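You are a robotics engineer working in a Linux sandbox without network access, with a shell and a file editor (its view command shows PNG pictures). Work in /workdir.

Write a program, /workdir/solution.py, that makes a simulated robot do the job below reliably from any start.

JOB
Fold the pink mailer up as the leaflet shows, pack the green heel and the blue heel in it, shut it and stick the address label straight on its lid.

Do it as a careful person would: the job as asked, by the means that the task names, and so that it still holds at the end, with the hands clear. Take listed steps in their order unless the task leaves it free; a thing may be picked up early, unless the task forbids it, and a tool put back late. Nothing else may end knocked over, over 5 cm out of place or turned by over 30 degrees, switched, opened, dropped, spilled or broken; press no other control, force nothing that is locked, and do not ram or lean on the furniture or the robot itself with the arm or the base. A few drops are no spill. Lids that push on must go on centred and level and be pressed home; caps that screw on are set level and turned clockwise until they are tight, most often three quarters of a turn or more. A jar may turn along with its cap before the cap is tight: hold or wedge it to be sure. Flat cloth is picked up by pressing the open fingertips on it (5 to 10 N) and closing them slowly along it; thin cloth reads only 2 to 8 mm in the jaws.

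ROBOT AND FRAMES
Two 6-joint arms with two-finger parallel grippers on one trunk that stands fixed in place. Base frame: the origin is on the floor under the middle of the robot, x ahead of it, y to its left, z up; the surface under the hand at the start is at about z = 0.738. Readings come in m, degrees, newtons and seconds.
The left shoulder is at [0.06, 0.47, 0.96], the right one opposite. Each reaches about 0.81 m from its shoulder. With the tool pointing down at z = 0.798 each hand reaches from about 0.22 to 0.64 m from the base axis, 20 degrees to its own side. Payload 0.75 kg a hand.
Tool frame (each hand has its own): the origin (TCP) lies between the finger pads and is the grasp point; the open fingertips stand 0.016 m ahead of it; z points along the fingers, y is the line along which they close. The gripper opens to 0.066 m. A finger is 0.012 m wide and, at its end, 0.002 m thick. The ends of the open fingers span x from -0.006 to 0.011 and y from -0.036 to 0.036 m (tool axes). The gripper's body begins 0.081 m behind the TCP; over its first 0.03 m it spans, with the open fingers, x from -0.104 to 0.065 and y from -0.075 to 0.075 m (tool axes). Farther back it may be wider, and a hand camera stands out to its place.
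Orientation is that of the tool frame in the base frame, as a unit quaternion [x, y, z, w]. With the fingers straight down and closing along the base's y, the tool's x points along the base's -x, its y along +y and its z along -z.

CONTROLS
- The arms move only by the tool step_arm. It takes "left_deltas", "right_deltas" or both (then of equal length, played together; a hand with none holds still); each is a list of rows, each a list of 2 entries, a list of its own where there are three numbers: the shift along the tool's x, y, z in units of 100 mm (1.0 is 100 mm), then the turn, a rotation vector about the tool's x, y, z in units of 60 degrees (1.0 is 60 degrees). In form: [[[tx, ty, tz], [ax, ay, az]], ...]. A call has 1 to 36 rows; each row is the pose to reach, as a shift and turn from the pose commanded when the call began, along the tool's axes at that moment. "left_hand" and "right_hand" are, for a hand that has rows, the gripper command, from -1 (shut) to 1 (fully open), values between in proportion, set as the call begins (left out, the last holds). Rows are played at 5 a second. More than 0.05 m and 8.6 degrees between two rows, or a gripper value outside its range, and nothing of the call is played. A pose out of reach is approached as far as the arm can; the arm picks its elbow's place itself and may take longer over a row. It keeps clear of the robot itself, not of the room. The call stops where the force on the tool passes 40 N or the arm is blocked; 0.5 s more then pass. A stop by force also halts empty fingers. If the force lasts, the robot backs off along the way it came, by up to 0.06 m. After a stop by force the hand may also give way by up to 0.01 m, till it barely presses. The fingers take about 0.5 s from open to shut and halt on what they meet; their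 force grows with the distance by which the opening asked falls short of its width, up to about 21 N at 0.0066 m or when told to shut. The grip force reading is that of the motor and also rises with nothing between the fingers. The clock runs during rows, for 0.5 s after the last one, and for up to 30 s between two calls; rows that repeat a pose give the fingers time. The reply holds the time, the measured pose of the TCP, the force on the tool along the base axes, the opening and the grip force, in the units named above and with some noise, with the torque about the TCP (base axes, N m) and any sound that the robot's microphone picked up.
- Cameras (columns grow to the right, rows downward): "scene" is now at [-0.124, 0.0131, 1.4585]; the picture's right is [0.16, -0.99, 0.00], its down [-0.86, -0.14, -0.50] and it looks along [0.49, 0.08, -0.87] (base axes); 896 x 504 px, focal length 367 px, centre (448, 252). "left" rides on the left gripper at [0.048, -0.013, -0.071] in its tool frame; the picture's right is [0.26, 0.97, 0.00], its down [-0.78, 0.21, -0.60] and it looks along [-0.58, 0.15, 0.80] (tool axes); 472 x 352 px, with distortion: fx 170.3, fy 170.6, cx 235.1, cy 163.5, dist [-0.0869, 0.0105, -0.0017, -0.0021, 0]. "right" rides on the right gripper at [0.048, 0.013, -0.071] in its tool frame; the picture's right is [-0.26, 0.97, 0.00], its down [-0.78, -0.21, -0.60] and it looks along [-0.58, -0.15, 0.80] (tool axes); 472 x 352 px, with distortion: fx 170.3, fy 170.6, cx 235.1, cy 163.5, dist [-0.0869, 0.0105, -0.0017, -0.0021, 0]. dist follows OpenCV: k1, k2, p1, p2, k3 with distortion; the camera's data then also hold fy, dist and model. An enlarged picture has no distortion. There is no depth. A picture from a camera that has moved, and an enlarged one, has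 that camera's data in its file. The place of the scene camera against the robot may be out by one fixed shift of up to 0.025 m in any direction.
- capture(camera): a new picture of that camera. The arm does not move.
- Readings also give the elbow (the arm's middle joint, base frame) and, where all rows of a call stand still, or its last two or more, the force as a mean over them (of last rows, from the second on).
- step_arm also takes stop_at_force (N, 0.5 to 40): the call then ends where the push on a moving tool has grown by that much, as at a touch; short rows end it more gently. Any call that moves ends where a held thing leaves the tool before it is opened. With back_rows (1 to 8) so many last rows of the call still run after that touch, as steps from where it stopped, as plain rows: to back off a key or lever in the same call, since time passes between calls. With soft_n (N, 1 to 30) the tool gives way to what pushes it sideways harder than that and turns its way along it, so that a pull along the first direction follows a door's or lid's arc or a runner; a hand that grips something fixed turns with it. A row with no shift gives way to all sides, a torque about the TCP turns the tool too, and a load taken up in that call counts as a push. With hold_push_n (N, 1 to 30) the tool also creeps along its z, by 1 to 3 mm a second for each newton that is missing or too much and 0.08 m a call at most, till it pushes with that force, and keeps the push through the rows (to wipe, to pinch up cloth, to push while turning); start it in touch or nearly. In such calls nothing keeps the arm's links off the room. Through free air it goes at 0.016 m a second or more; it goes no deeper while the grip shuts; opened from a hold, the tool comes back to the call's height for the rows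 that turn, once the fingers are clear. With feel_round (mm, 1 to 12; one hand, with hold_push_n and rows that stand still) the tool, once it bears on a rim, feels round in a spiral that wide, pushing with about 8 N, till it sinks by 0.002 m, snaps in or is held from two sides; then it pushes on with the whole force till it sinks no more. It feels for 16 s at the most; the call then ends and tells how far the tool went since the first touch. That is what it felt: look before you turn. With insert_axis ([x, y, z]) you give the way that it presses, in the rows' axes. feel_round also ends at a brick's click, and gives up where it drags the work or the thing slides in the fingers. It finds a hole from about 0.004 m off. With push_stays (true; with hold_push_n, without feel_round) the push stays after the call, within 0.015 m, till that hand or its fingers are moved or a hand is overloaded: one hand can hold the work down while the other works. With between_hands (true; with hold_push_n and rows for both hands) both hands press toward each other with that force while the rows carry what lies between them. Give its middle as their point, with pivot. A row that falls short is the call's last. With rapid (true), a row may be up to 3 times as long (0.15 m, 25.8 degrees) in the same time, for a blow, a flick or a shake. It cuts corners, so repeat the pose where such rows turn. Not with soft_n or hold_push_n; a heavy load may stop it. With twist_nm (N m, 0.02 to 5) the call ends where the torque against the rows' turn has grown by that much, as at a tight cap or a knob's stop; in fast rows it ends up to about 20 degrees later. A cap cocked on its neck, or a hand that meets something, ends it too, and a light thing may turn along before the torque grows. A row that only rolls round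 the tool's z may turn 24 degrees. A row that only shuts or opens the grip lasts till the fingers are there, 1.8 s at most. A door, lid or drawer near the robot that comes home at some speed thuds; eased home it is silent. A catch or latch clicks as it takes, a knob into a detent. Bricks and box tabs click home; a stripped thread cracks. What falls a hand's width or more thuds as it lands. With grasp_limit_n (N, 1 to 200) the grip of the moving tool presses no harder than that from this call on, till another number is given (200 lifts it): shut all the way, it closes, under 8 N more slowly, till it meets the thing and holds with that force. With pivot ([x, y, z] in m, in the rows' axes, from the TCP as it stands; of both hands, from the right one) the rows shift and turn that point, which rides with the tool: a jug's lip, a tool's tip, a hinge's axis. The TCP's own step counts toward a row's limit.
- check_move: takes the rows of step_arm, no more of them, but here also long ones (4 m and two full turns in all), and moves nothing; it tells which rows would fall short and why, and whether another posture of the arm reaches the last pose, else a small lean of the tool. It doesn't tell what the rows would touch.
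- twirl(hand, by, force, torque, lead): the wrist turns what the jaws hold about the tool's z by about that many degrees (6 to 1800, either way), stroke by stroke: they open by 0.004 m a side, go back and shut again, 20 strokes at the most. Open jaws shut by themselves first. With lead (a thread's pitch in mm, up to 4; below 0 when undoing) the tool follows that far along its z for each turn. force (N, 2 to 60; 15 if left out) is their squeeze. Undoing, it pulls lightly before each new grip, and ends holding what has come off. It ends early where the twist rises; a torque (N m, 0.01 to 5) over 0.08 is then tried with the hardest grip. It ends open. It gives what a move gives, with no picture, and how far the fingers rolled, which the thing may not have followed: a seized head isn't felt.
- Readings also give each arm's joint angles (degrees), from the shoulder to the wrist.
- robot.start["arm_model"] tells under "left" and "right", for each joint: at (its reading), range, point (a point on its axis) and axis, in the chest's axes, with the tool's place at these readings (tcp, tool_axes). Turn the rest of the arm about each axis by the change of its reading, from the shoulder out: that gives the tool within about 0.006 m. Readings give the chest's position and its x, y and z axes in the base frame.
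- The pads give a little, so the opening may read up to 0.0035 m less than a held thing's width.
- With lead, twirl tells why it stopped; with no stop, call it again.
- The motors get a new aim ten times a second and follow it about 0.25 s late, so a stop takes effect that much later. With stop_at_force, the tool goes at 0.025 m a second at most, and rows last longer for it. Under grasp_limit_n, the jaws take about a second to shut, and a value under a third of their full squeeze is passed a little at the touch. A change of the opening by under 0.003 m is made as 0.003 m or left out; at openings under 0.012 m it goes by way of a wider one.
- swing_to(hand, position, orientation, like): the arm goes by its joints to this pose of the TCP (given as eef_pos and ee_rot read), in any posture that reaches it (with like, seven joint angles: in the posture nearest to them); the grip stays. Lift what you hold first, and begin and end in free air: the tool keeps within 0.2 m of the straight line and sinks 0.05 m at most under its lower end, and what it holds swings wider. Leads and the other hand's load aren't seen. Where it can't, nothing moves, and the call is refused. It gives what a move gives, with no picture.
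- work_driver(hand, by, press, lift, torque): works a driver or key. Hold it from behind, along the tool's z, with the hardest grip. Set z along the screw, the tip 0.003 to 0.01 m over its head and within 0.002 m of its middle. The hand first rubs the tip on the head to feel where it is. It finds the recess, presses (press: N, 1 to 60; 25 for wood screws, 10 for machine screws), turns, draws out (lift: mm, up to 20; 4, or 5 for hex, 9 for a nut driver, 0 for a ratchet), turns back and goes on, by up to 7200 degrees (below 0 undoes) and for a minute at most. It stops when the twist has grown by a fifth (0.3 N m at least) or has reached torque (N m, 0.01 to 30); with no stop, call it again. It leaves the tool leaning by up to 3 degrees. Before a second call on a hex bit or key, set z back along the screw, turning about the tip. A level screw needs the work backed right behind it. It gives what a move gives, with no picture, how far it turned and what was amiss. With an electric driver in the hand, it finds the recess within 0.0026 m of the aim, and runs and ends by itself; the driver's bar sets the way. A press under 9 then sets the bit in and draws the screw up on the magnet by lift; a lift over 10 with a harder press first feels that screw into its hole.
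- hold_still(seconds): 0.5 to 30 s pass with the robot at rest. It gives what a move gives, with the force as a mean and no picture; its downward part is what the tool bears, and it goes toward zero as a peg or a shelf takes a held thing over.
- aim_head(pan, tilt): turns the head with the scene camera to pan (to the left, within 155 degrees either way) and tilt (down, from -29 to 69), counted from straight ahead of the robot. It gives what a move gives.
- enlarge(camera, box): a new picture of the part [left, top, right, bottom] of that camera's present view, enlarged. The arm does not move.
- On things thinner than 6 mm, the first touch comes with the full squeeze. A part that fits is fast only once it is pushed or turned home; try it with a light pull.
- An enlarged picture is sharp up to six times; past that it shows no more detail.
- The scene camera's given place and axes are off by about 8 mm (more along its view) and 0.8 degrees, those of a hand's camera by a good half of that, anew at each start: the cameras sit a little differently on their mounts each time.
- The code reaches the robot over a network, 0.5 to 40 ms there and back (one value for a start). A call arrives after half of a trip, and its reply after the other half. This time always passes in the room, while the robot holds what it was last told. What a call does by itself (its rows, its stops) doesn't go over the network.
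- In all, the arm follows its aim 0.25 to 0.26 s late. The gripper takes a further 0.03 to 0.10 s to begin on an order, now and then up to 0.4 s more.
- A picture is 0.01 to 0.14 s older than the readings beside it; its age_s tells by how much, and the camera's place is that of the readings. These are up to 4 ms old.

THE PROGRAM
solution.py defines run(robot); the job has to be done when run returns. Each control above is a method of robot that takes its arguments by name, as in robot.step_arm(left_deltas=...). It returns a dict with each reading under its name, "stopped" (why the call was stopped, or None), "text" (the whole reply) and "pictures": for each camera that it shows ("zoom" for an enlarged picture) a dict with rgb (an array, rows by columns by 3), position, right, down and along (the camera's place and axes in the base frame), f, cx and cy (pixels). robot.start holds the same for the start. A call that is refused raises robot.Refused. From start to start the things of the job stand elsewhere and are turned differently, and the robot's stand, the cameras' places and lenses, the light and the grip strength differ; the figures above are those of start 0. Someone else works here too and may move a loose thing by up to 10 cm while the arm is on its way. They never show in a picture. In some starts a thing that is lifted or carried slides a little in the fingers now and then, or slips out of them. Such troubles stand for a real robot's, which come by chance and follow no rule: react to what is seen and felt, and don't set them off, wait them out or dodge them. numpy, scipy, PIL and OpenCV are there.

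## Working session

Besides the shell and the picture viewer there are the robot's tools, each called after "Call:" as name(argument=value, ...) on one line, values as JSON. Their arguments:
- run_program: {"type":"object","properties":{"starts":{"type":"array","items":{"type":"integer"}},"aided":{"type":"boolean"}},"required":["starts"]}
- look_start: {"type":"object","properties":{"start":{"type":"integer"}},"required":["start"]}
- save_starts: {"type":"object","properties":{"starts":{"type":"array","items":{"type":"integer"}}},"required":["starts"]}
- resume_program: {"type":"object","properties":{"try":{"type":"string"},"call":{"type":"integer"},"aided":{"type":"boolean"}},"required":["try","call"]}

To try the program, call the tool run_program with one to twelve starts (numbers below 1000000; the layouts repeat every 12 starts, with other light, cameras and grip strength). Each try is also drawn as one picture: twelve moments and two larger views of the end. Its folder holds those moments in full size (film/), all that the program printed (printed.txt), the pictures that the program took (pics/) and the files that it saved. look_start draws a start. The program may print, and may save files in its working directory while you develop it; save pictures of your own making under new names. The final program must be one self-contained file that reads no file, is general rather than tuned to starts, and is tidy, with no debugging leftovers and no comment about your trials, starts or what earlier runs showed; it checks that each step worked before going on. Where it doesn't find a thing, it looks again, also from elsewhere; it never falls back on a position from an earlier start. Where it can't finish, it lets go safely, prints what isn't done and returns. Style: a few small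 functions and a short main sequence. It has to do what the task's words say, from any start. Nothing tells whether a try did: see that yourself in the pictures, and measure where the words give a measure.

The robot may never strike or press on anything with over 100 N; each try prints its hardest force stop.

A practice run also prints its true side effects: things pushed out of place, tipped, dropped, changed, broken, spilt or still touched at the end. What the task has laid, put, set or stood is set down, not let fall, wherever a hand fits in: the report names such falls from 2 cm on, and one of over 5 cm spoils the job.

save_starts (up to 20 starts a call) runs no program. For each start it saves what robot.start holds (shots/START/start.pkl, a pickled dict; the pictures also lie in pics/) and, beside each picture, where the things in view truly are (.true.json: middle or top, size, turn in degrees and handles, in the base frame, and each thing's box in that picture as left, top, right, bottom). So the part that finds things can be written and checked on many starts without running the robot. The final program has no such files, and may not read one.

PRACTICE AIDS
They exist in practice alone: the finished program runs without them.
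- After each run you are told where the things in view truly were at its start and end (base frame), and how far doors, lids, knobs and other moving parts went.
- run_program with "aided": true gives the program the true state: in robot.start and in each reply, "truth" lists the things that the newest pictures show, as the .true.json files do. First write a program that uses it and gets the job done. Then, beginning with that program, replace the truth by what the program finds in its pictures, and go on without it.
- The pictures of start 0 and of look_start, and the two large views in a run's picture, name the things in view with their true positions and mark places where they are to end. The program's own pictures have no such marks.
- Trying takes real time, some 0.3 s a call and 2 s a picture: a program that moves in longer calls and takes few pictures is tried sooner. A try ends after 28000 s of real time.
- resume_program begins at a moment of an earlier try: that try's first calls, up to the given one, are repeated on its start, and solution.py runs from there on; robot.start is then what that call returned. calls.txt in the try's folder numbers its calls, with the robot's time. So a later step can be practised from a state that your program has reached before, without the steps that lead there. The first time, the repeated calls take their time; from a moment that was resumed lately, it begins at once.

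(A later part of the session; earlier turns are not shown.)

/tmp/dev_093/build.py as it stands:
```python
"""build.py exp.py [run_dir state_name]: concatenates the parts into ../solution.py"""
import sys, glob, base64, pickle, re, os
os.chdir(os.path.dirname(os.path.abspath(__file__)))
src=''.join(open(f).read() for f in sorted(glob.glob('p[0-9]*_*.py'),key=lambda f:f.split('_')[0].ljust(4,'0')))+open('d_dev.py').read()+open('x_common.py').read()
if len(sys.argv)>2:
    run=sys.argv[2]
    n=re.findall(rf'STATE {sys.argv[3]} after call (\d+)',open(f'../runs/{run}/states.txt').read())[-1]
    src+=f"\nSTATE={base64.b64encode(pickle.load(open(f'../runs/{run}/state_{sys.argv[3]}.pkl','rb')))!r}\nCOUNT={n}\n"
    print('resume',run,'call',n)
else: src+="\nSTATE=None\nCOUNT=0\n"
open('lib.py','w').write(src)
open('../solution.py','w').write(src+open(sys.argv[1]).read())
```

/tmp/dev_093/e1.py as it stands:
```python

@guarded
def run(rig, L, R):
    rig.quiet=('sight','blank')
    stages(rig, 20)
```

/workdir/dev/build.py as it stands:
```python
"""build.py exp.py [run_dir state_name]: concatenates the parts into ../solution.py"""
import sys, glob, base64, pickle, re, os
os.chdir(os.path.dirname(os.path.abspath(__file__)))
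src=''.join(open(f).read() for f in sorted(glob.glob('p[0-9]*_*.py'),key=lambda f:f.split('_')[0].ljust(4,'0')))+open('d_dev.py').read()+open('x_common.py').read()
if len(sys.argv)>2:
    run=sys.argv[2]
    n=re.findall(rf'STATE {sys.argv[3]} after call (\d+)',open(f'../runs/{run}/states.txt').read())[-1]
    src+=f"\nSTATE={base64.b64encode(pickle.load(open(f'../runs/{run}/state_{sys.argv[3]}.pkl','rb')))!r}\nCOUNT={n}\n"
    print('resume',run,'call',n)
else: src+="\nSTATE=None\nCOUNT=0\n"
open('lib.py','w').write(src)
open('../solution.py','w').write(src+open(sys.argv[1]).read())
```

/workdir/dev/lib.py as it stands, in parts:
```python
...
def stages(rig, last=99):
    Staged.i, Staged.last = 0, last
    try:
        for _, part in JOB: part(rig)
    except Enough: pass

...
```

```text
truly, at the start (base frame, m): pink mailer middle [0.306, 0.218, 0.738], turned -85.0 degrees; green heel middle [0.341, 0.497, 0.746], turned -90.0 degrees; pink mailer inside top [0.31, 0.218, 0.739], turned -85.0 degrees; blue heel middle [0.249, 0.503, 0.746], turned -23.0 degrees; address label middle [0.41, -0.137, 0.812], turned -108.0 degrees; pink mailer right inner wall middle [0.323, 0.033, 0.738], turned to 0.0 degrees (shut 90.0, open 0.0); pink mailer right wall top middle [0.32, 0.066, 0.738], turned to 0.0 degrees (shut 90.0, open 0.0); pink mailer right outer wall middle [0.317, 0.099, 0.738], turned to -0.0 degrees (shut 90.0, open 0.0); pink mailer right front ear middle [0.233, 0.102, 0.738], turned to -0.0 degrees (shut 90.0, open 0.0); pink mailer right back ear middle [0.399, 0.117, 0.738], turned to 0.0 degrees (shut 90.0, open 0.0); label feeder middle [0.455, -0.152, 0.774], turned -108.0 degrees; pink mailer front wall middle [0.222, 0.21, 0.738], turned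 to 0.0 degrees (shut 90.0, open 0.0); pink mailer left inner wall middle [0.289, 0.403, 0.738], turned to 0.0 degrees (shut 90.0, open 0.0); pink mailer right lid wing middle [0.482, 0.135, 0.738], turned to 0.0 degrees (shut 90.0, open 0.0); pink mailer left wall top middle [0.292, 0.37, 0.738], turned to 0.0 degrees (shut 90.0, open 0.0); pink mailer back wall middle [0.39, 0.226, 0.738], turned to -0.0 degrees (shut 90.0, open 0.0)
truly, at the end (base frame, m): pink mailer middle [0.341, 0.115, 0.738], turned -91.0 degrees; green heel middle [0.341, 0.497, 0.746], turned -90.0 degrees; pink mailer inside top [0.345, 0.115, 0.739], turned -91.0 degrees; blue heel middle [0.249, 0.503, 0.746], turned -23.0 degrees; address label middle [0.41, -0.137, 0.812], turned -108.0 degrees; pink mailer right lid wing middle [0.399, 0.015, 0.851], turned to 1.4 degrees (shut 90.0, open 0.0); pink mailer right inner wall middle [0.339, -0.068, 0.752], turned to -0.5 degrees (shut 90.0, open 0.0); pink mailer right front ear middle [0.288, 0.009, 0.768], turned to 24.4 degrees (shut 90.0, open 0.0); pink mailer left front ear middle [0.298, 0.216, 0.77], turned to 46.4 degrees (shut 90.0, open 0.0); pink mailer left lid wing middle [0.401, 0.213, 0.851], turned to 0.3 degrees (shut 90.0, open 0.0); pink mailer right wall top middle [0.339, -0.038, 0.739], turned to 23.8 degrees (shut 90.0, open 0.0); pink mailer left inner wall middle [0.343, 0.301, 0.739], turned to 0.6 degrees (shut 90.0, open 0.0); pink mailer left wall top middle [0.342, 0.267, 0.738], turned to 0.7 degrees (shut 90.0, open 0.0); pink mailer right back ear middle [0.372, 0.025, 0.768], turned to 80.3 degrees (shut 90.0, open 0.0); pink mailer right outer wall middle [0.34, -0.004, 0.738], turned to -0.0 degrees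 (shut 90.0, open 0.0); pink mailer left outer wall middle [0.342, 0.234, 0.738], turned to 0.3 degrees (shut 90.0, open 0.0)
truly, parts that move: pink mailer right inner wall turns from 90 (shut) to 0 (open) degrees: 0 at the start, -1 to 11.7 on the way, -0.5 at the end; pink mailer right wall top turns from 90 (shut) to 0 (open) degrees: 0 at the start, -0.4 to 27.7 on the way, 23.8 at the end; pink mailer right outer wall turns from 90 (shut) to 0 (open) degrees: -0 at the start, -2 to 5.4 on the way, -0 at the end; pink mailer right front ear turns from 90 (shut) to 0 (open) degrees: -0 at the start, -16 to 90.5 on the way, 24.4 at the end; pink mailer right back ear turns from 90 (shut) to 0 (open) degrees: 0 at the start, -46.7 to 157.2 on the way, 80.3 at the end; pink mailer front wall turns from 90 (shut) to 0 (open) degrees: 0 at the start, 0 to 145.6 on the way, 77.3 at the end; pink mailer left inner wall turns from 90 (shut) to 0 (open) degrees: 0 at the start, 0 to 0.7 on the way, 0.6 at the end; pink mailer right lid wing turns from 90 (shut) to 0 (open) degrees: 0 at the start, 0 to 1.4 on the way, 1.4 at the end
Trouble: could not lock the right side
Not done: folding the mailer, packing the heels, shutting the mailer, labelling it

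start 93: the program ran to its end; ended at 1169 s after 663 calls; force stops 1, the hardest at 40 N; side effects: none; picture: runs/126_start93/film.png
truly, at the start (base frame, m): pink mailer middle [0.273, 0.095, 0.748], turned -54.0 degrees; green heel middle [0.329, 0.494, 0.756], turned 84.0 degrees; pink mailer inside top [0.276, 0.098, 0.749], turned -54.0 degrees; blue heel middle [0.386, 0.374, 0.756], turned 122.0 degrees; address label middle [0.488, -0.182, 0.822], turned -100.0 degrees; pink mailer right outer wall middle [0.343, -0.001, 0.748], turned to -0.0 degrees (shut 90.0, open 0.0); pink mailer right front ear middle [0.27, -0.041, 0.748], turned to -0.0 degrees (shut 90.0, open 0.0); pink mailer right wall top middle [0.363, -0.028, 0.748], turned to 0.0 degrees (shut 90.0, open 0.0); pink mailer front wall middle [0.205, 0.046, 0.748], turned to 0.0 degrees (shut 90.0, open 0.0); pink mailer right inner wall middle [0.382, -0.055, 0.748], turned to 0.0 degrees (shut 90.0, open 0.0); pink mailer right back ear middle [0.404, 0.056, 0.748], turned to 0.0 degrees (shut 90.0, open 0.0); pink mailer back wall middle [0.342, 0.145, 0.748], turned to -0.0 degrees (shut 90.0, open 0.0); pink mailer left lid wing middle [0.35, 0.274, 0.748], turned to 0.0 degrees (shut 90.0, open 0.0); pink mailer left outer wall middle [0.203, 0.192, 0.748], turned to -0.0 degrees (shut 90.0, open 0.0); pink mailer right lid wing middle [0.467, 0.114, 0.748], turned to 0.0 degrees (shut 90.0, open 0.0); pink mailer lid middle [0.409, 0.194, 0.748], turned to -0.0 degrees (shut 90.0, open 0.0)
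truly, at the end (base frame, m): pink mailer middle [0.419, 0.083, 0.748], turned -91.0 degrees; green heel middle [0.411, 0.055, 0.759], turned -1.0 degrees; pink mailer inside top [0.423, 0.083, 0.749], turned -91.0 degrees; blue heel middle [0.414, 0.113, 0.759], turned -178.0 degrees; address label middle [0.416, 0.069, 0.808], turned -90.0 degrees; pink mailer left wall top middle [0.42, 0.168, 0.809], turned to 89.3 degrees (shut 90.0, open 0.0); pink mailer right wall top middle [0.418, -0.002, 0.809], turned to 88.5 degrees (shut 90.0, open 0.0); pink mailer right front ear middle [0.388, -0.002, 0.777], turned to 89.5 degrees (shut 90.0, open 0.0); pink mailer left outer wall middle [0.42, 0.172, 0.779], turned to 89.5 degrees (shut 90.0, open 0.0); pink mailer left lid wing middle [0.421, 0.16, 0.784], turned to 89.0 degrees (shut 90.0, open 0.0); pink mailer left front ear middle [0.389, 0.169, 0.777], turned to 89.5 degrees (shut 90.0, open 0.0); pink mailer left inner wall middle [0.42, 0.164, 0.779], turned to 90.0 degrees (shut 90.0, open 0.0); pink mailer right outer wall middle [0.418, -0.005, 0.779], turned to 89.6 degrees (shut 90.0, open 0.0); pink mailer left back ear middle [0.45, 0.168, 0.776], turned to 89.5 degrees (shut 90.0, open 0.0); pink mailer right lid wing middle [0.419, 0.005, 0.784], turned to 87.8 degrees (shut 90.0, open 0.0); pink mailer right inner wall middle [0.418, 0.001, 0.779], turned to 91.9 degrees (shut 90.0, open 0.0)
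truly, parts that move: pink mailer right outer wall turns from 90 (shut) to 0 (open) degrees: -0 at the start, -3.3 to 90.5 on the way, 89.6 at the end; pink mailer right front ear turns from 90 (shut) to 0 (open) degrees: -0 at the start, -45.6 to 172 on the way, 89.5 at the end; pink mailer right wall top turns from 90 (shut) to 0 (open) degrees: 0 at the start, -0.5 to 99.2 on the way, 88.5 at the end; pink mailer front wall turns from 90 (shut) to 0 (open) degrees: 0 at the start, 0 to 153.9 on the way, 89.4 at the end; pink mailer right inner wall turns from 90 (shut) to 0 (open) degrees: 0 at the start, -0.2 to 111.3 on the way, 91.9 at the end; pink mailer right back ear turns from 90 (shut) to 0 (open) degrees: 0 at the start, -38.1 to 157.4 on the way, 89.5 at the end; pink mailer back wall turns from 90 (shut) to 0 (open) degrees: -0 at the start, -0 to 151.5 on the way, 91 at the end; pink mailer left lid wing turns from 90 (shut) to 0 (open) degrees: 0 at the start, -1 to 93.6 on the way, 89 at the end
Trouble: stopped in row 5 (left hand): the force on the tool passed its limit at 40 N (the readings are from after the stop); the commanded pose is now the measured one

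start 94: the program ran to its end; ended at 1109 s after 611 calls; force stops 0; side effects: none; picture: runs/126_start94/film.png
truly, at the start (base frame, m): pink mailer middle [0.302, 0.197, 0.744], turned -91.0 degrees; green heel middle [0.371, 0.496, 0.752], turned 30.0 degrees; pink mailer inside top [0.306, 0.197, 0.746], turned -91.0 degrees; blue heel middle [0.416, 0.33, 0.754], turned 69.0 degrees; address label middle [0.493, -0.153, 0.818], turned -60.0 degrees; pink mailer right wall top middle [0.299, 0.044, 0.744], turned to 0.0 degrees (shut 90.0, open 0.0); pink mailer right outer wall middle [0.299, 0.078, 0.744], turned to -0.0 degrees (shut 90.0, open 0.0); pink mailer right inner wall middle [0.298, 0.011, 0.744], turned to 0.0 degrees (shut 90.0, open 0.0); pink mailer right front ear middle [0.216, 0.09, 0.744], turned to -0.0 degrees (shut 90.0, open 0.0); pink mailer right back ear middle [0.383, 0.087, 0.744], turned to 0.0 degrees (shut 90.0, open 0.0); pink mailer front wall middle [0.217, 0.199, 0.744], turned to -0.0 degrees (shut 90.0, open 0.0); pink mailer back wall middle [0.386, 0.195, 0.744], turned to -0.0 degrees (shut 90.0, open 0.0); pink mailer right lid wing middle [0.468, 0.094, 0.744], turned to 0.0 degrees (shut 90.0, open 0.0); pink mailer lid middle [0.469, 0.194, 0.744], turned to -0.0 degrees (shut 90.0, open 0.0); pink mailer left inner wall middle [0.305, 0.383, 0.744], turned to 0.0 degrees (shut 90.0, open 0.0); pink mailer left front ear middle [0.221, 0.307, 0.744], turned to -0.0 degrees (shut 90.0, open 0.0)
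truly, at the end (base frame, m): pink mailer middle [0.42, 0.074, 0.744], turned -91.0 degrees; green heel middle [0.413, 0.047, 0.755], turned -180.0 degrees; pink mailer inside top [0.424, 0.074, 0.746], turned -91.0 degrees; blue heel middle [0.414, 0.107, 0.755], turned -1.0 degrees; address label middle [0.419, 0.061, 0.804], turned -92.0 degrees; pink mailer left wall top middle [0.421, 0.159, 0.805], turned to 89.1 degrees (shut 90.0, open 0.0); pink mailer right wall top middle [0.419, -0.011, 0.805], turned to 87.7 degrees (shut 90.0, open 0.0); pink mailer right front ear middle [0.388, -0.011, 0.773], turned to 89.5 degrees (shut 90.0, open 0.0); pink mailer left outer wall middle [0.421, 0.163, 0.775], turned to 89.5 degrees (shut 90.0, open 0.0); pink mailer left front ear middle [0.391, 0.16, 0.773], turned to 89.5 degrees (shut 90.0, open 0.0); pink mailer right outer wall middle [0.419, -0.014, 0.775], turned to 89.6 degrees (shut 90.0, open 0.0); pink mailer left lid wing middle [0.422, 0.151, 0.78], turned to 89.0 degrees (shut 90.0, open 0.0); pink mailer left inner wall middle [0.421, 0.155, 0.775], turned to 90.2 degrees (shut 90.0, open 0.0); pink mailer right lid wing middle [0.42, -0.004, 0.78], turned to 87.8 degrees (shut 90.0, open 0.0); pink mailer right inner wall middle [0.419, -0.008, 0.775], turned to 92.7 degrees (shut 90.0, open 0.0); pink mailer left back ear middle [0.451, 0.159, 0.773], turned to 89.5 degrees (shut 90.0, open 0.0)
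truly, parts that move: pink mailer right wall top turns from 90 (shut) to 0 (open) degrees: 0 at the start, -0.5 to 99.1 on the way, 87.7 at the end; pink mailer right outer wall turns from 90 (shut) to 0 (open) degrees: -0 at the start, -1.5 to 90.5 on the way, 89.6 at the end; pink mailer right inner wall turns from 90 (shut) to 0 (open) degrees: 0 at the start, 0 to 111.2 on the way, 92.7 at the end; pink mailer right front ear turns from 90 (shut) to 0 (open) degrees: -0 at the start, -39.3 to 172 on the way, 89.5 at the end; pink mailer right back ear turns from 90 (shut) to 0 (open) degrees: 0 at the start, -39 to 159.6 on the way, 89.5 at the end; pink mailer front wall turns from 90 (shut) to 0 (open) degrees: -0 at the start, -0 to 152.2 on the way, 89.4 at the end; pink mailer back wall turns from 90 (shut) to 0 (open) degrees: -0 at the start, -0 to 151.7 on the way, 91 at the end; pink mailer right lid wing turns from 90 (shut) to 0 (open) degrees: 0 at the start, -0.5 to 93.3 on the way, 87.8 at the end

start 95: the program ran to its end; ended at 1139 s after 632 calls; force stops 0; side effects: none; picture: runs/126_start95/film.png
truly, at the start (base frame, m): pink mailer middle [0.337, 0.186, 0.733], turned -118.0 degrees; green heel middle [0.36, 0.471, 0.741], turned 0.0 degrees; pink mailer inside top [0.34, 0.184, 0.735], turned -118.0 degrees; blue heel middle [0.436, 0.503, 0.741], turned 100.0 degrees; address label middle [0.438, -0.143, 0.807], turned -79.0 degrees; pink mailer right wall top middle [0.264, 0.052, 0.733], turned to 0.0 degrees (shut 90.0, open 0.0); pink mailer right outer wall middle [0.28, 0.081, 0.733], turned to -0.0 degrees (shut 90.0, open 0.0); pink mailer right inner wall middle [0.249, 0.022, 0.733], turned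 to 0.0 degrees (shut 90.0, open 0.0); pink mailer right back ear middle [0.358, 0.051, 0.733], turned to 0.0 degrees (shut 90.0, open 0.0); pink mailer right front ear middle [0.212, 0.13, 0.733], turned to -0.0 degrees (shut 90.0, open 0.0); pink mailer right lid wing middle [0.437, 0.019, 0.733], turned to 0.0 degrees (shut 90.0, open 0.0); pink mailer back wall middle [0.411, 0.146, 0.733], turned to -0.0 degrees (shut 90.0, open 0.0); pink mailer front wall middle [0.262, 0.226, 0.733], turned to 0.0 degrees (shut 90.0, open 0.0); pink mailer lid middle [0.484, 0.107, 0.733], turned to -0.0 degrees (shut 90.0, open 0.0); pink mailer left inner wall middle [0.425, 0.35, 0.733], turned to 0.0 degrees (shut 90.0, open 0.0); pink mailer left wall top middle [0.409, 0.321, 0.733], turned to 0.0 degrees (shut 90.0, open 0.0)
truly, at the end (base frame, m): pink mailer middle [0.411, 0.076, 0.733], turned -89.0 degrees; green heel middle [0.404, 0.044, 0.744], turned -174.0 degrees; pink mailer inside top [0.415, 0.076, 0.735], turned -89.0 degrees; blue heel middle [0.399, 0.108, 0.744], turned 1.0 degrees; address label middle [0.41, 0.061, 0.794], turned -88.0 degrees; pink mailer left wall top middle [0.409, 0.161, 0.794], turned to 87.9 degrees (shut 90.0, open 0.0); pink mailer right wall top middle [0.413, -0.01, 0.794], turned to 86.1 degrees (shut 90.0, open 0.0); pink mailer right front ear middle [0.383, -0.01, 0.763], turned to 89.5 degrees (shut 90.0, open 0.0); pink mailer left outer wall middle [0.409, 0.164, 0.764], turned to 89.5 degrees (shut 90.0, open 0.0); pink mailer right outer wall middle [0.413, -0.013, 0.764], turned to 89.6 degrees (shut 90.0, open 0.0); pink mailer left lid wing middle [0.41, 0.153, 0.77], turned to 89.0 degrees (shut 90.0, open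 0.0); pink mailer left inner wall middle [0.409, 0.157, 0.764], turned to 91.5 degrees (shut 90.0, open 0.0); pink mailer left back ear middle [0.438, 0.161, 0.762], turned to 89.5 degrees (shut 90.0, open 0.0); pink mailer left front ear middle [0.378, 0.16, 0.763], turned to 89.5 degrees (shut 90.0, open 0.0); pink mailer right inner wall middle [0.413, -0.006, 0.765], turned to 93.3 degrees (shut 90.0, open 0.0); pink mailer right lid wing middle [0.414, -0.002, 0.769], turned to 88.9 degrees (shut 90.0, open 0.0)
truly, parts that move: pink mailer right wall top turns from 90 (shut) to 0 (open) degrees: 0 at the start, -0.4 to 93 on the way, 86.1 at the end; pink mailer right outer wall turns from 90 (shut) to 0 (open) degrees: -0 at the start, -3.6 to 90.5 on the way, 89.6 at the end; pink mailer right inner wall turns from 90 (shut) to 0 (open) degrees: 0 at the start, 0 to 110.5 on the way, 93.3 at the end; pink mailer right back ear turns from 90 (shut) to 0 (open) degrees: 0 at the start, -39.2 to 158.7 on the way, 89.5 at the end; pink mailer right front ear turns from 90 (shut) to 0 (open) degrees: -0 at the start, -38 to 172 on the way, 89.5 at the end; pink mailer right lid wing turns from 90 (shut) to 0 (open) degrees: 0 at the start, 0 to 96.6 on the way, 88.9 at the end; pink mailer back wall turns from 90 (shut) to 0 (open) degrees: -0 at the start, -0 to 152 on the way, 91 at the end; pink mailer front wall turns from 90 (shut) to 0 (open) degrees: 0 at the start, 0 to 151.7 on the way, 89.4 at the end
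```

View /workdir/runs/126_start92/film.png

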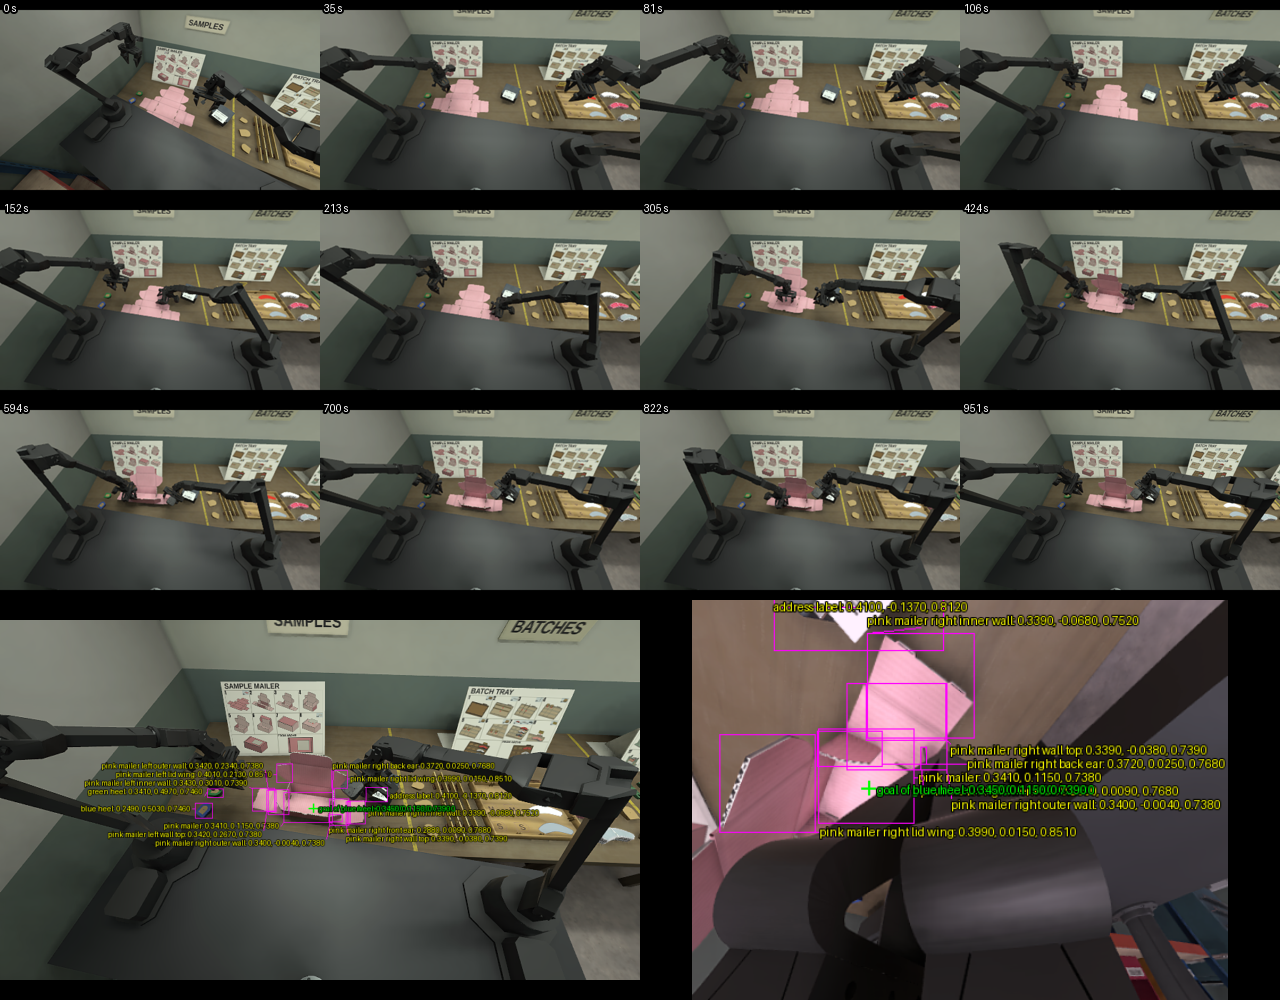

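```bash
cd /workdir/dev; for s in 92 93; do grep -v "step_arm" ../runs/126_start$s/calls.txt | awk '$1>50{printf "%s:%s ", $1, substr($4,1,2)}'; echo; echo; done; cat d_dev.py x_common.py e1.py
```

```text
51:en 52:en 65:en 77:en 88:en 124:en 147:en 167:en 179:en 202:en 221:en 243:en 266:en 288:en 314:en 336:en 388:en 409:en 465:en 486:en 543:en 

51:en 52:en 53:en 56:en 69:en 70:en 71:en 88:en 100:en 102:sw 118:en 137:en 139:sw 173:en 199:en 218:en 236:en 265:en 286:en 312:en 341:en 360:en 387:en 409:en 437:en 452:en 482:en 483:en 484:en 487:en 503:en 504:en 505:en 506:en 509:en 511:en 515:en 531:en 532:en 559:en 560:en 582:en 595:en 596:en 598:en 601:en 611:en 618:en 662:en 663:en 



# ---------------------------------------------------------------- DEV
import pickle, base64, zlib, time
np.set_printoptions(precision=1, suppress=True, linewidth=200)
_print = print


def print(*a):
    with open('log.txt', 'a') as f:
        _print(*a, file=f)


def ints(v): return '(' + ','.join(str(int(round(x))) for x in v) + ')'


NAMES = ['front wall', 'back wall', 'lid', 'tuck flap'] + [s + ' ' + n for s in ('left', 'right') for n in ('front ear', 'back ear', 'outer wall', 'wall top', 'inner wall', 'lid wing')]
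SHORT = ['F', 'B', 'L', 'T'] + [s + n for s in 'lr' for n in ('fe', 'be', 'o', 't', 'i', 'w')]
KEYS = [('front', 0), ('back', 0), ('lid', 0), ('tuck', 0)] + [(k, s) for s in (-1, 1) for k in ('front ear', 'back ear', 'outer', 'top', 'inner', 'wing')]
PIV = {'': (0, 0), ' front wall': (0, -54), ' back wall': (0, 54), ' right outer wall': (88.3, 0), ' left outer wall': (-88.3, 0)}
CEN = {' front wall': (0, -84), ' lid': (0, 167.6), ' right outer wall': (118.75, 0), ' left outer wall': (-118.75, 0), ' right inner wall': (185, 0), ' left inner wall': (-185, 0), ' back wall': (0, 84.65)}


def things(reply): return {t['name']: t for t in reply.get('truth') or []}


def true_box(reply):
    tr = things(reply)
    if 'pink mailer' not in tr:
        if 'pink mailer lid' in tr and tr['pink mailer lid']['now'] > 85 and 'pink mailer front wall' in tr:
            w = tr['pink mailer front wall']
            return flat_pose(*w['pivot'][:2], rad(tr['pink mailer lid'].get('yaw', -90)), w['pivot'][2]) @ pose((0, .054, 0)) if 0 else None
        return None
    m = tr['pink mailer']
    pairs = [(v, tr['pink mailer' + k].get('pivot', m['centre'])[:2]) for k, v in PIV.items() if 'pink mailer' + k in tr]
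    pairs += [(v, tr['pink mailer' + k]['centre'][:2]) for k, v in CEN.items() if 'pink mailer' + k in tr and abs(tr['pink mailer' + k]['centre'][2] - m['centre'][2]) < .0015 and abs(tr['pink mailer' + k]['now']) < 2]
    A, B = np.array(pairs, float).transpose(1, 0, 2)
    x = least_squares(lambda x: np.r_[(A @ rz(x[2])[:2, :2].T + x[:2] - B * 1000).ravel(), deg(x[2]) - m['yaw']], vec(*m['centre'][:2], rad(m['yaw']) / 1000) * 1000).x
    return flat_pose(x[0] / 1000, x[1] / 1000, x[2], m['centre'][2] - 0.0015)


def true_angles(reply):
    tr = {k.replace('pink mailer ', ''): t for k, t in things(reply).items()}
    ang = {k: tr[n]['now'] for n, k in zip(NAMES, KEYS) if n in tr}
    if 'lid' not in tr and 'right lid wing' in tr and 'pink mailer' in tr and tr['right lid wing']['now'] > 30:
        w = tr['right lid wing']; c = apply(inv(true_box(reply)), vec(*w['centre'])) * 1000
        ang[LID] = deg(np.arctan2(55 - c[1], c[2] - 62.8) - np.arctan2(23.2 * np.sin(rad(w['now'])), 53))
    return ang


def off3(E): return f"{E[0, 3] * 1000:.1f} {E[1, 3] * 1000:.1f} {deg(yaw_of(E)):.1f}"


class DevRig(Rig):
    log = []
    stage, gauge, quiet, seen_q, n = 0, None, (), [], 0
    expected, looks = {}, 0
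    trust = 'eyes'          # or 'truth'

    @property
    def fake(self): return type(self.robot._r).__name__ == 'Fake'

    def trace(self, plans, reply):
        DevRig.clock = reply.get("clock", 0)
        self.log.append(({a.name: (a.q.copy(), a.aim.copy(), a.way.copy(), a.command.copy(), a.offset.copy(), a.force.copy()) for a in plans}))
        for l in reply['text'].split('\n'):
            if l and not l.startswith(('left_', 'right_', 'chest', 'head', 'clock', 'right joints', 'left joints', 'stops so')):
                print('   !', l[:150])
        b = self.true()
        if b is not None:
            last = getattr(DevRig, 'last', b)
            if not near(b, last, 4, 2): print(f'   ~ box moved {off3(inv(last) @ b)} call {self.robot.count}', *[a.name[0] + ints(self.fingertip(a)) for a in plans])
            DevRig.last = b

    def true(self):
        b = true_box(self.reply)
        if b is None or self.gauge is None: return None
        b = self.gauge @ b
        b[2, 3] = self.table
        return b

    def say(self, tag, *arms):
        s = tag
        B = np.eye(4) if self.box is None else inv(self.box)
        for a in arms:
            s += f' | {a.name[0]} {ints(apply(B, a.tip()[:3, 3]) * 1000)} m{ints(B[:3, :3] @ self.miss(a) * 1000)} F{ints(B[:3, :3] @ a.force)} w{a.width * 1000:.1f} g{getattr(a, "squeeze", 0)}'
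        ang = true_angles(self.reply)
        s += ' | ' + ' '.join(f"{n}{ang[k]:.0f}" for n, k in zip(SHORT, KEYS) if k in ang and abs(ang[k]) > 1.6 and (n in "LT" or abs(ang[k] - 90) > 2.6))
        if self.true() is not None:
            tilt = things(self.reply)['pink mailer']['tilt']
            s += f" | off {off3(B @ self.true())}" + (f" t{tilt}" if tilt else '')
        print(s)

    def run(self, routes, grips=None, rest=1):
        for a, r in routes.items(): DevRig.seen_q += [(a.name[0], *deg(q)) for q in r]
        if self.fake: self.robot._r.check(routes, grips)
        super().run(routes, grips, rest)

    def joints_report(self, tag):
        for n in 'lr':
            Q = np.array([q[1:] for q in DevRig.seen_q if q[0] == n])
            if len(Q): print('#', tag, n, 'q3>%.0f |q4|<%.0f q5 %.0f..%.0f q6 %.0f..%.0f q2<%.0f' % (Q[:, 2].min(), abs(Q[:, 3]).max(), Q[:, 4].min(), Q[:, 4].max(), Q[:, 5].min(), Q[:, 5].max(), Q[:, 1].max()))
        DevRig.seen_q = []

    def mark(self, tag, *arms):
        if not tag.startswith(self.quiet): self.say('  ' + tag, *arms)

    def keep(self, tag, view, **more):
        DevRig.n += 1
        cv2.imwrite(f's{DevRig.n:03d}_{tag.replace(" ", "_")}.png', view.rgb[..., ::-1].astype(np.uint8))
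        pickle.dump(dict(camera=view.camera, f=view.f, centre=view.centre, truth=self.reply.get('truth'), gauge=self.gauge, true=self.true(), stage=self.stage, **more),
                    open(f's{DevRig.n:03d}_{tag.replace(" ", "_")}.pkl', 'wb'))

    def scene(self, points):
        view = super().scene(points)
        if not self.fake: self.keep(f'st{self.stage}', view, box=self.box, angles=dict(self.angles), expected=self.expected)
        return view

    def from_hand(self, arm):
        view = super().from_hand(arm)
        if not self.fake and self.stage: self.keep(f'st{self.stage}_{arm.name}', view, box=self.box, angles=dict(self.angles), expected=self.expected)
        return view

    def track(self, view, box, angles, doubtful):
        if self.fake: return box, angles, 1
        t = time.process_time()
        b, a, cover = track(view, box, angles, doubtful)
        tb, ta = self.true(), true_angles(self.reply)
        print(f' look s{DevRig.n} {time.process_time() - t:.0f}s cover {cover:.2f} moved {off3(inv(box) @ b)}', '' if tb is None else 'err ' + off3(inv(tb) @ b),
              ' '.join(f"{n}{a.get(k, 0):.0f}" + (f"/{ta[k]:.0f}" if k in ta and abs(ta[k] - a.get(k, 0)) > 4 else '') for n, k in zip(SHORT, KEYS)
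                       if k in doubtful or (k in ta and abs(ta[k] - a.get(k, 0)) > 6)))
        if self.trust == 'truth':
            return (b if tb is None else tb), {k: ta.get(k, angles[k]) for k in angles}, 1
        return b, a, cover

    def passed(self, what):
        if what == 'survey' and true_box(self.reply) is not None:
            self.gauge = self.box @ inv(true_box(self.reply))
            print('gauge', off3(inv(true_box(self.reply)) @ self.box), f'z {self.gauge[2, 3] * 1000:.1f}')
        if what == 'survey': self.table = self.box[2, 3]; cv2.imwrite('backdrop.png', self.backdrop.rgb[..., ::-1].astype(np.uint8))
        if self.fake: self.joints_report(what)
        print(f'== {self.stage} {what} ok, call {self.robot.count}, t {getattr(DevRig, "clock", 0):.0f}')

    def again(self, what):
        if what != 'placing the mailer': print('AGAIN', what)

    def shot(self, tag, *arms):
        if not self.fake: self.scene(BENCH)
        self.say(f'  {tag} s{DevRig.n}', *arms)

    def save(self, name):
        state = {k: v for k, v in self.__dict__.items() if k not in ('robot', 'reply', 'arms')}
        self.eye.rgb = None
        state['backdrop'] = {'_obj': 'View', **self.backdrop.__dict__, 'rgb': cv2.imencode('.jpg', self.backdrop.rgb.astype(np.uint8), [1, 97])[1]}
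        pickle.dump(zlib.compress(pickle.dumps({k: ({'_obj': type(v).__name__, **v.__dict__} if hasattr(v, '__dict__') else v) for k, v in state.items()})), open(f'state_{name}.pkl', 'wb'))
        open('states.txt', 'a').write(f'STATE {name} after call {self.robot.count}\n')

    def load(self):
        for k, v in pickle.loads(zlib.decompress(base64.b64decode(STATE))).items():
            if isinstance(v, dict) and '_obj' in v:
                o = globals()[v['_obj']].__new__(globals()[v['_obj']])
                o.__dict__.update({a: b for a, b in v.items() if a != '_obj'})
                v = o
            setattr(self, k, v)
        self.arms = (self.left, self.right)
        self.backdrop.rgb = np.float32(cv2.imdecode(self.backdrop.rgb, 1))
        cv2.imwrite('backdrop.png', self.backdrop.rgb[..., ::-1].astype(np.uint8))
        if self.fake: self.robot._r.attach(self)


class Counted:
    def __init__(self, robot, count=0):
        self._r, self.count, self.start, self.Refused = robot, count, robot.start, robot.Refused

    def __getattr__(self, k):
        f = getattr(self._r, k)

        def call(**kw):
            self.count += 1
            return f(**kw)
        return call


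_look = look


def look(rig, expected={}):
    if Staged.i < rig.stage: return
    DevRig.expected = expected
    DevRig.looks += 1
    _look(rig, expected)


def guarded(body):
    def run(robot):
        rig = DevRig(Counted(robot, COUNT))
        if STATE: rig.load()
        try:
            body(rig, *rig.arms)
        except (Failed, robot.Refused) as e:
            print('FAILED', e)
            if rig.fake: raise
            if rig.box is not None: rig.shot('failed', *rig.arms)
        pickle.dump(rig.log, open('log.pkl', 'wb'))
    return run


class Enough(BaseException): pass


def staged(f):
    def g(rig, *a, **k):
        if Staged.i == rig.stage:
            if rig.stage > Staged.last: raise Enough
            n = DevRig.looks
            f(rig, *a, **k)
            if DevRig.looks > n + 1 and a[0] != 'place the mailer': print('AGAIN x', DevRig.looks - n, a[0]) if not (a[0][:4] in ('lock', 'crea') and DevRig.looks == n + 2) else 0
            rig.passed(a[0] if a else 'survey')
            rig.stage += 1
            rig.save(rig.stage)
        Staged.i += 1
    return g


class Staged: i, last = 99, 99
attempt, survey = staged(attempt), staged(survey)


def stages(rig, last=99):
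    Staged.i, Staged.last = 0, last
    try:
        for _, part in JOB: part(rig)
    except Enough: pass

def Bv(rig, *v): return rig.box[:3, :3] @ vec(*v)
def onpanel(rig, A, finger, name):
    b = rig.true()
    if b is None: b = rig.box
    return apply(inv(folded({**rig.angles, **true_angles(rig.reply)})[name]), apply(inv(b) @ A.tip(), vec(0, finger * A.width / 2, 0)) * 1000)

@guarded
def run(rig, L, R):
    rig.quiet=('sight','blank','misfits')
    stages(rig, 30)
```

```bash
cd /workdir; python3 - <<'EOF'
import cv2, numpy as np
ims=[cv2.imread(f'runs/126_start92/pics/{n}_zoom.png') for n in (243,266,288,314)]+[cv2.imread(f'runs/126_start93/pics/{n}_zoom.png') for n in (360,387)]
ims=[cv2.resize(i,(640,int(640*ims[0].shape[0]/ims[0].shape[1]))) for i in ims]
cv2.imwrite('/tmp/v92.png',np.vstack([np.hstack(ims[k:k+2]) for k in (0,2,4)]))
EOF
```

```text
[ WARN:0@0.055] global loadsave.cpp:275 findDecoder imread_('runs/126_start92/pics/243_zoom.png'): can't open/read file: check file path/integrity
[ WARN:0@0.056] global loadsave.cpp:275 findDecoder imread_('runs/126_start92/pics/266_zoom.png'): can't open/read file: check file path/integrity
[ WARN:0@0.056] global loadsave.cpp:275 findDecoder imread_('runs/126_start92/pics/288_zoom.png'): can't open/read file: check file path/integrity
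[ WARN:0@0.056] global loadsave.cpp:275 findDecoder imread_('runs/126_start92/pics/314_zoom.png'): can't open/read file: check file path/integrity
[ WARN:0@0.056] global loadsave.cpp:275 findDecoder imread_('runs/126_start93/pics/360_zoom.png'): can't open/read file: check file path/integrity
[ WARN:0@0.056] global loadsave.cpp:275 findDecoder imread_('runs/126_start93/pics/387_zoom.png'): can't open/read file: check file path/integrity
Traceback (most recent call last):
  File "<stdin>", line 3, in <module>
AttributeError: 'NoneType' object has no attribute 'shape'
```

View /tmp/v92.png

```text
The path /tmp/v92.png does not exist. Please provide a valid path.
```

```bash
cd /workdir; ls runs/126_start92 runs/126_start92/pics runs/126_start92/film | tr '\n' ' '; df -h . | tail -1
```

```text
runs/126_start92: calls.txt film film.png pics printed.txt solution.py  runs/126_start92/film: 00_0s.png 01_35s.png 02_81s.png 03_106s.png 04_152s.png 05_213s.png 06_305s.png 07_424s.png 08_594s.png 09_700s.png 10_822s.png 11_951s.png  runs/126_start92/pics: 000_left.json 000_left.png 000_right.json 000_right.png 000_scene.json 000_scene.png 005_scene.json 005_scene.png 006_zoom.json 006_zoom.png 007_zoom.json 007_zoom.png 009_zoom.json 009_zoom.png 012_zoom.json 012_zoom.png 014_zoom.json 014_zoom.png 017_zoom.json 017_zoom.png 019_zoom.json 019_zoom.png 022_zoom.json 022_zoom.png 024_zoom.json 024_zoom.png 027_zoom.json 027_zoom.png 029_zoom.json 029_zoom.png 034_zoom.json 034_zoom.png 037_zoom.json 037_zoom.png 039_zoom.json 039_zoom.png 042_zoom.json 042_zoom.png 045_zoom.json 045_zoom.png 047_zoom.json 047_zoom.png 049_zoom.json 049_zoom.png 052_zoom.json 052_zoom.png 054_zoom.json 054_zoom.png 058_zoom.json 058_zoom.png 059_zoom.json 059_zoom.png 060_zoom.json 060_zoom.png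 061_zoom.json 061_zoom.png 062_zoom.json 062_zoom.png 063_zoom.json 063_zoom.png 079_zoom.json 079_zoom.png 094_zoom.json 094_zoom.png 108_zoom.json 108_zoom.png 150_zoom.json 150_zoom.png 176_zoom.json 176_zoom.png 199_zoom.json 199_zoom.png 212_zoom.json 212_zoom.png 237_zoom.json 237_zoom.png 258_zoom.json 258_zoom.png 282_zoom.json 282_zoom.png 307_zoom.json 307_zoom.png 330_zoom.json 330_zoom.png 358_zoom.json 358_zoom.png 381_zoom.json 381_zoom.png 436_zoom.json 436_zoom.png 458_zoom.json 458_zoom.png 516_zoom.json 516_zoom.png 538_zoom.json 538_zoom.png 596_zoom.json 596_zoom.png /dev/vda        252G  7.3G   74G   9% /
```

```bash
cd /workdir; python3 - <<'EOF'
import cv2, numpy as np
ims=[cv2.imread(f'runs/126_start92/pics/{n}_zoom.png') for n in (282,307,330,358)]
ims=[cv2.resize(i,(700,int(700*ims[0].shape[0]/ims[0].shape[1]))) for i in ims]
cv2.imwrite('/tmp/v92.png',np.vstack([np.hstack(ims[k:k+2]) for k in (0,2)]))
EOF
```

```text
(no output)
```

View /tmp/v92.png

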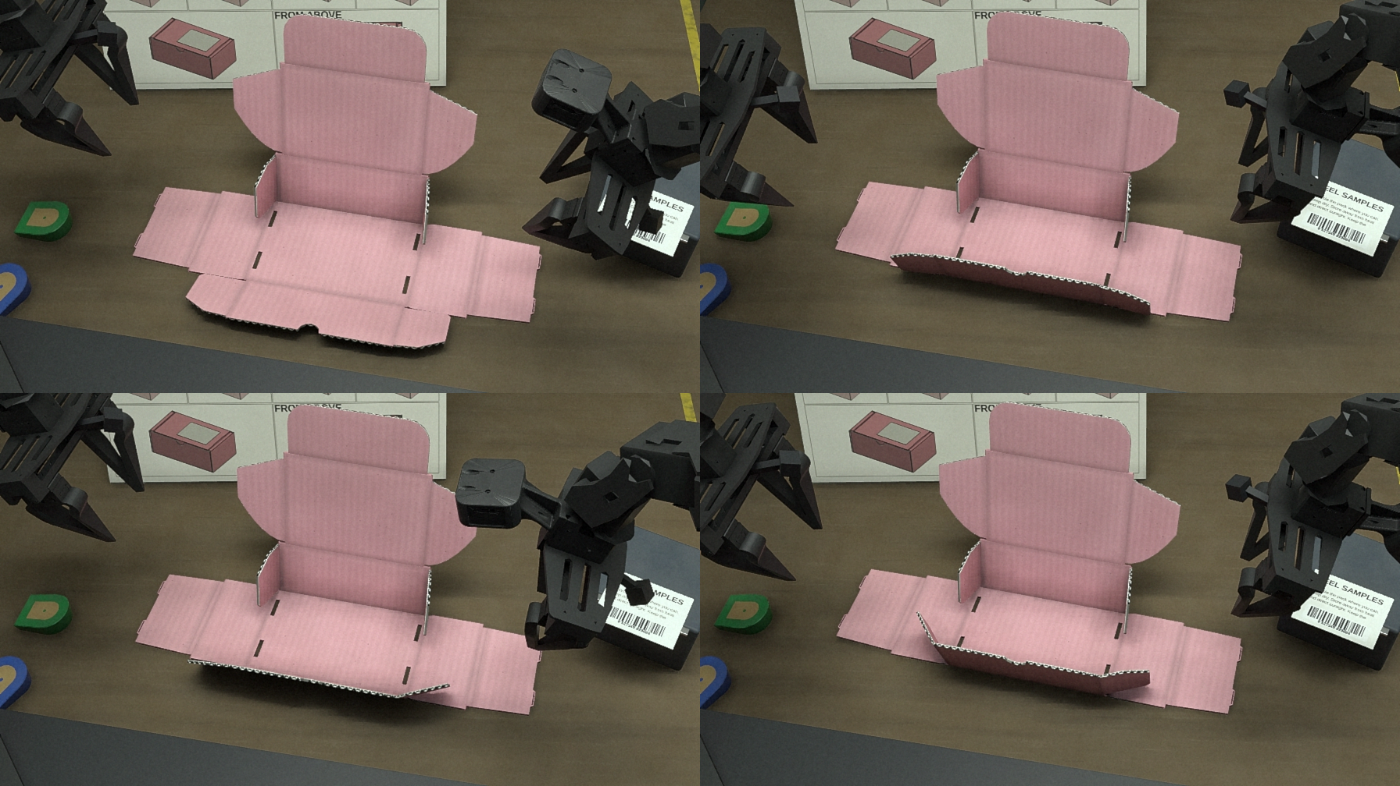

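```bash
cd /workdir/dev; cat > e7.py <<'EOF'

@guarded
def run(rig, L, R):
    rig.quiet=('sight',)
    stages(rig, 12)
EOF
python3 build.py e7.py
```

```text
(no output)
```

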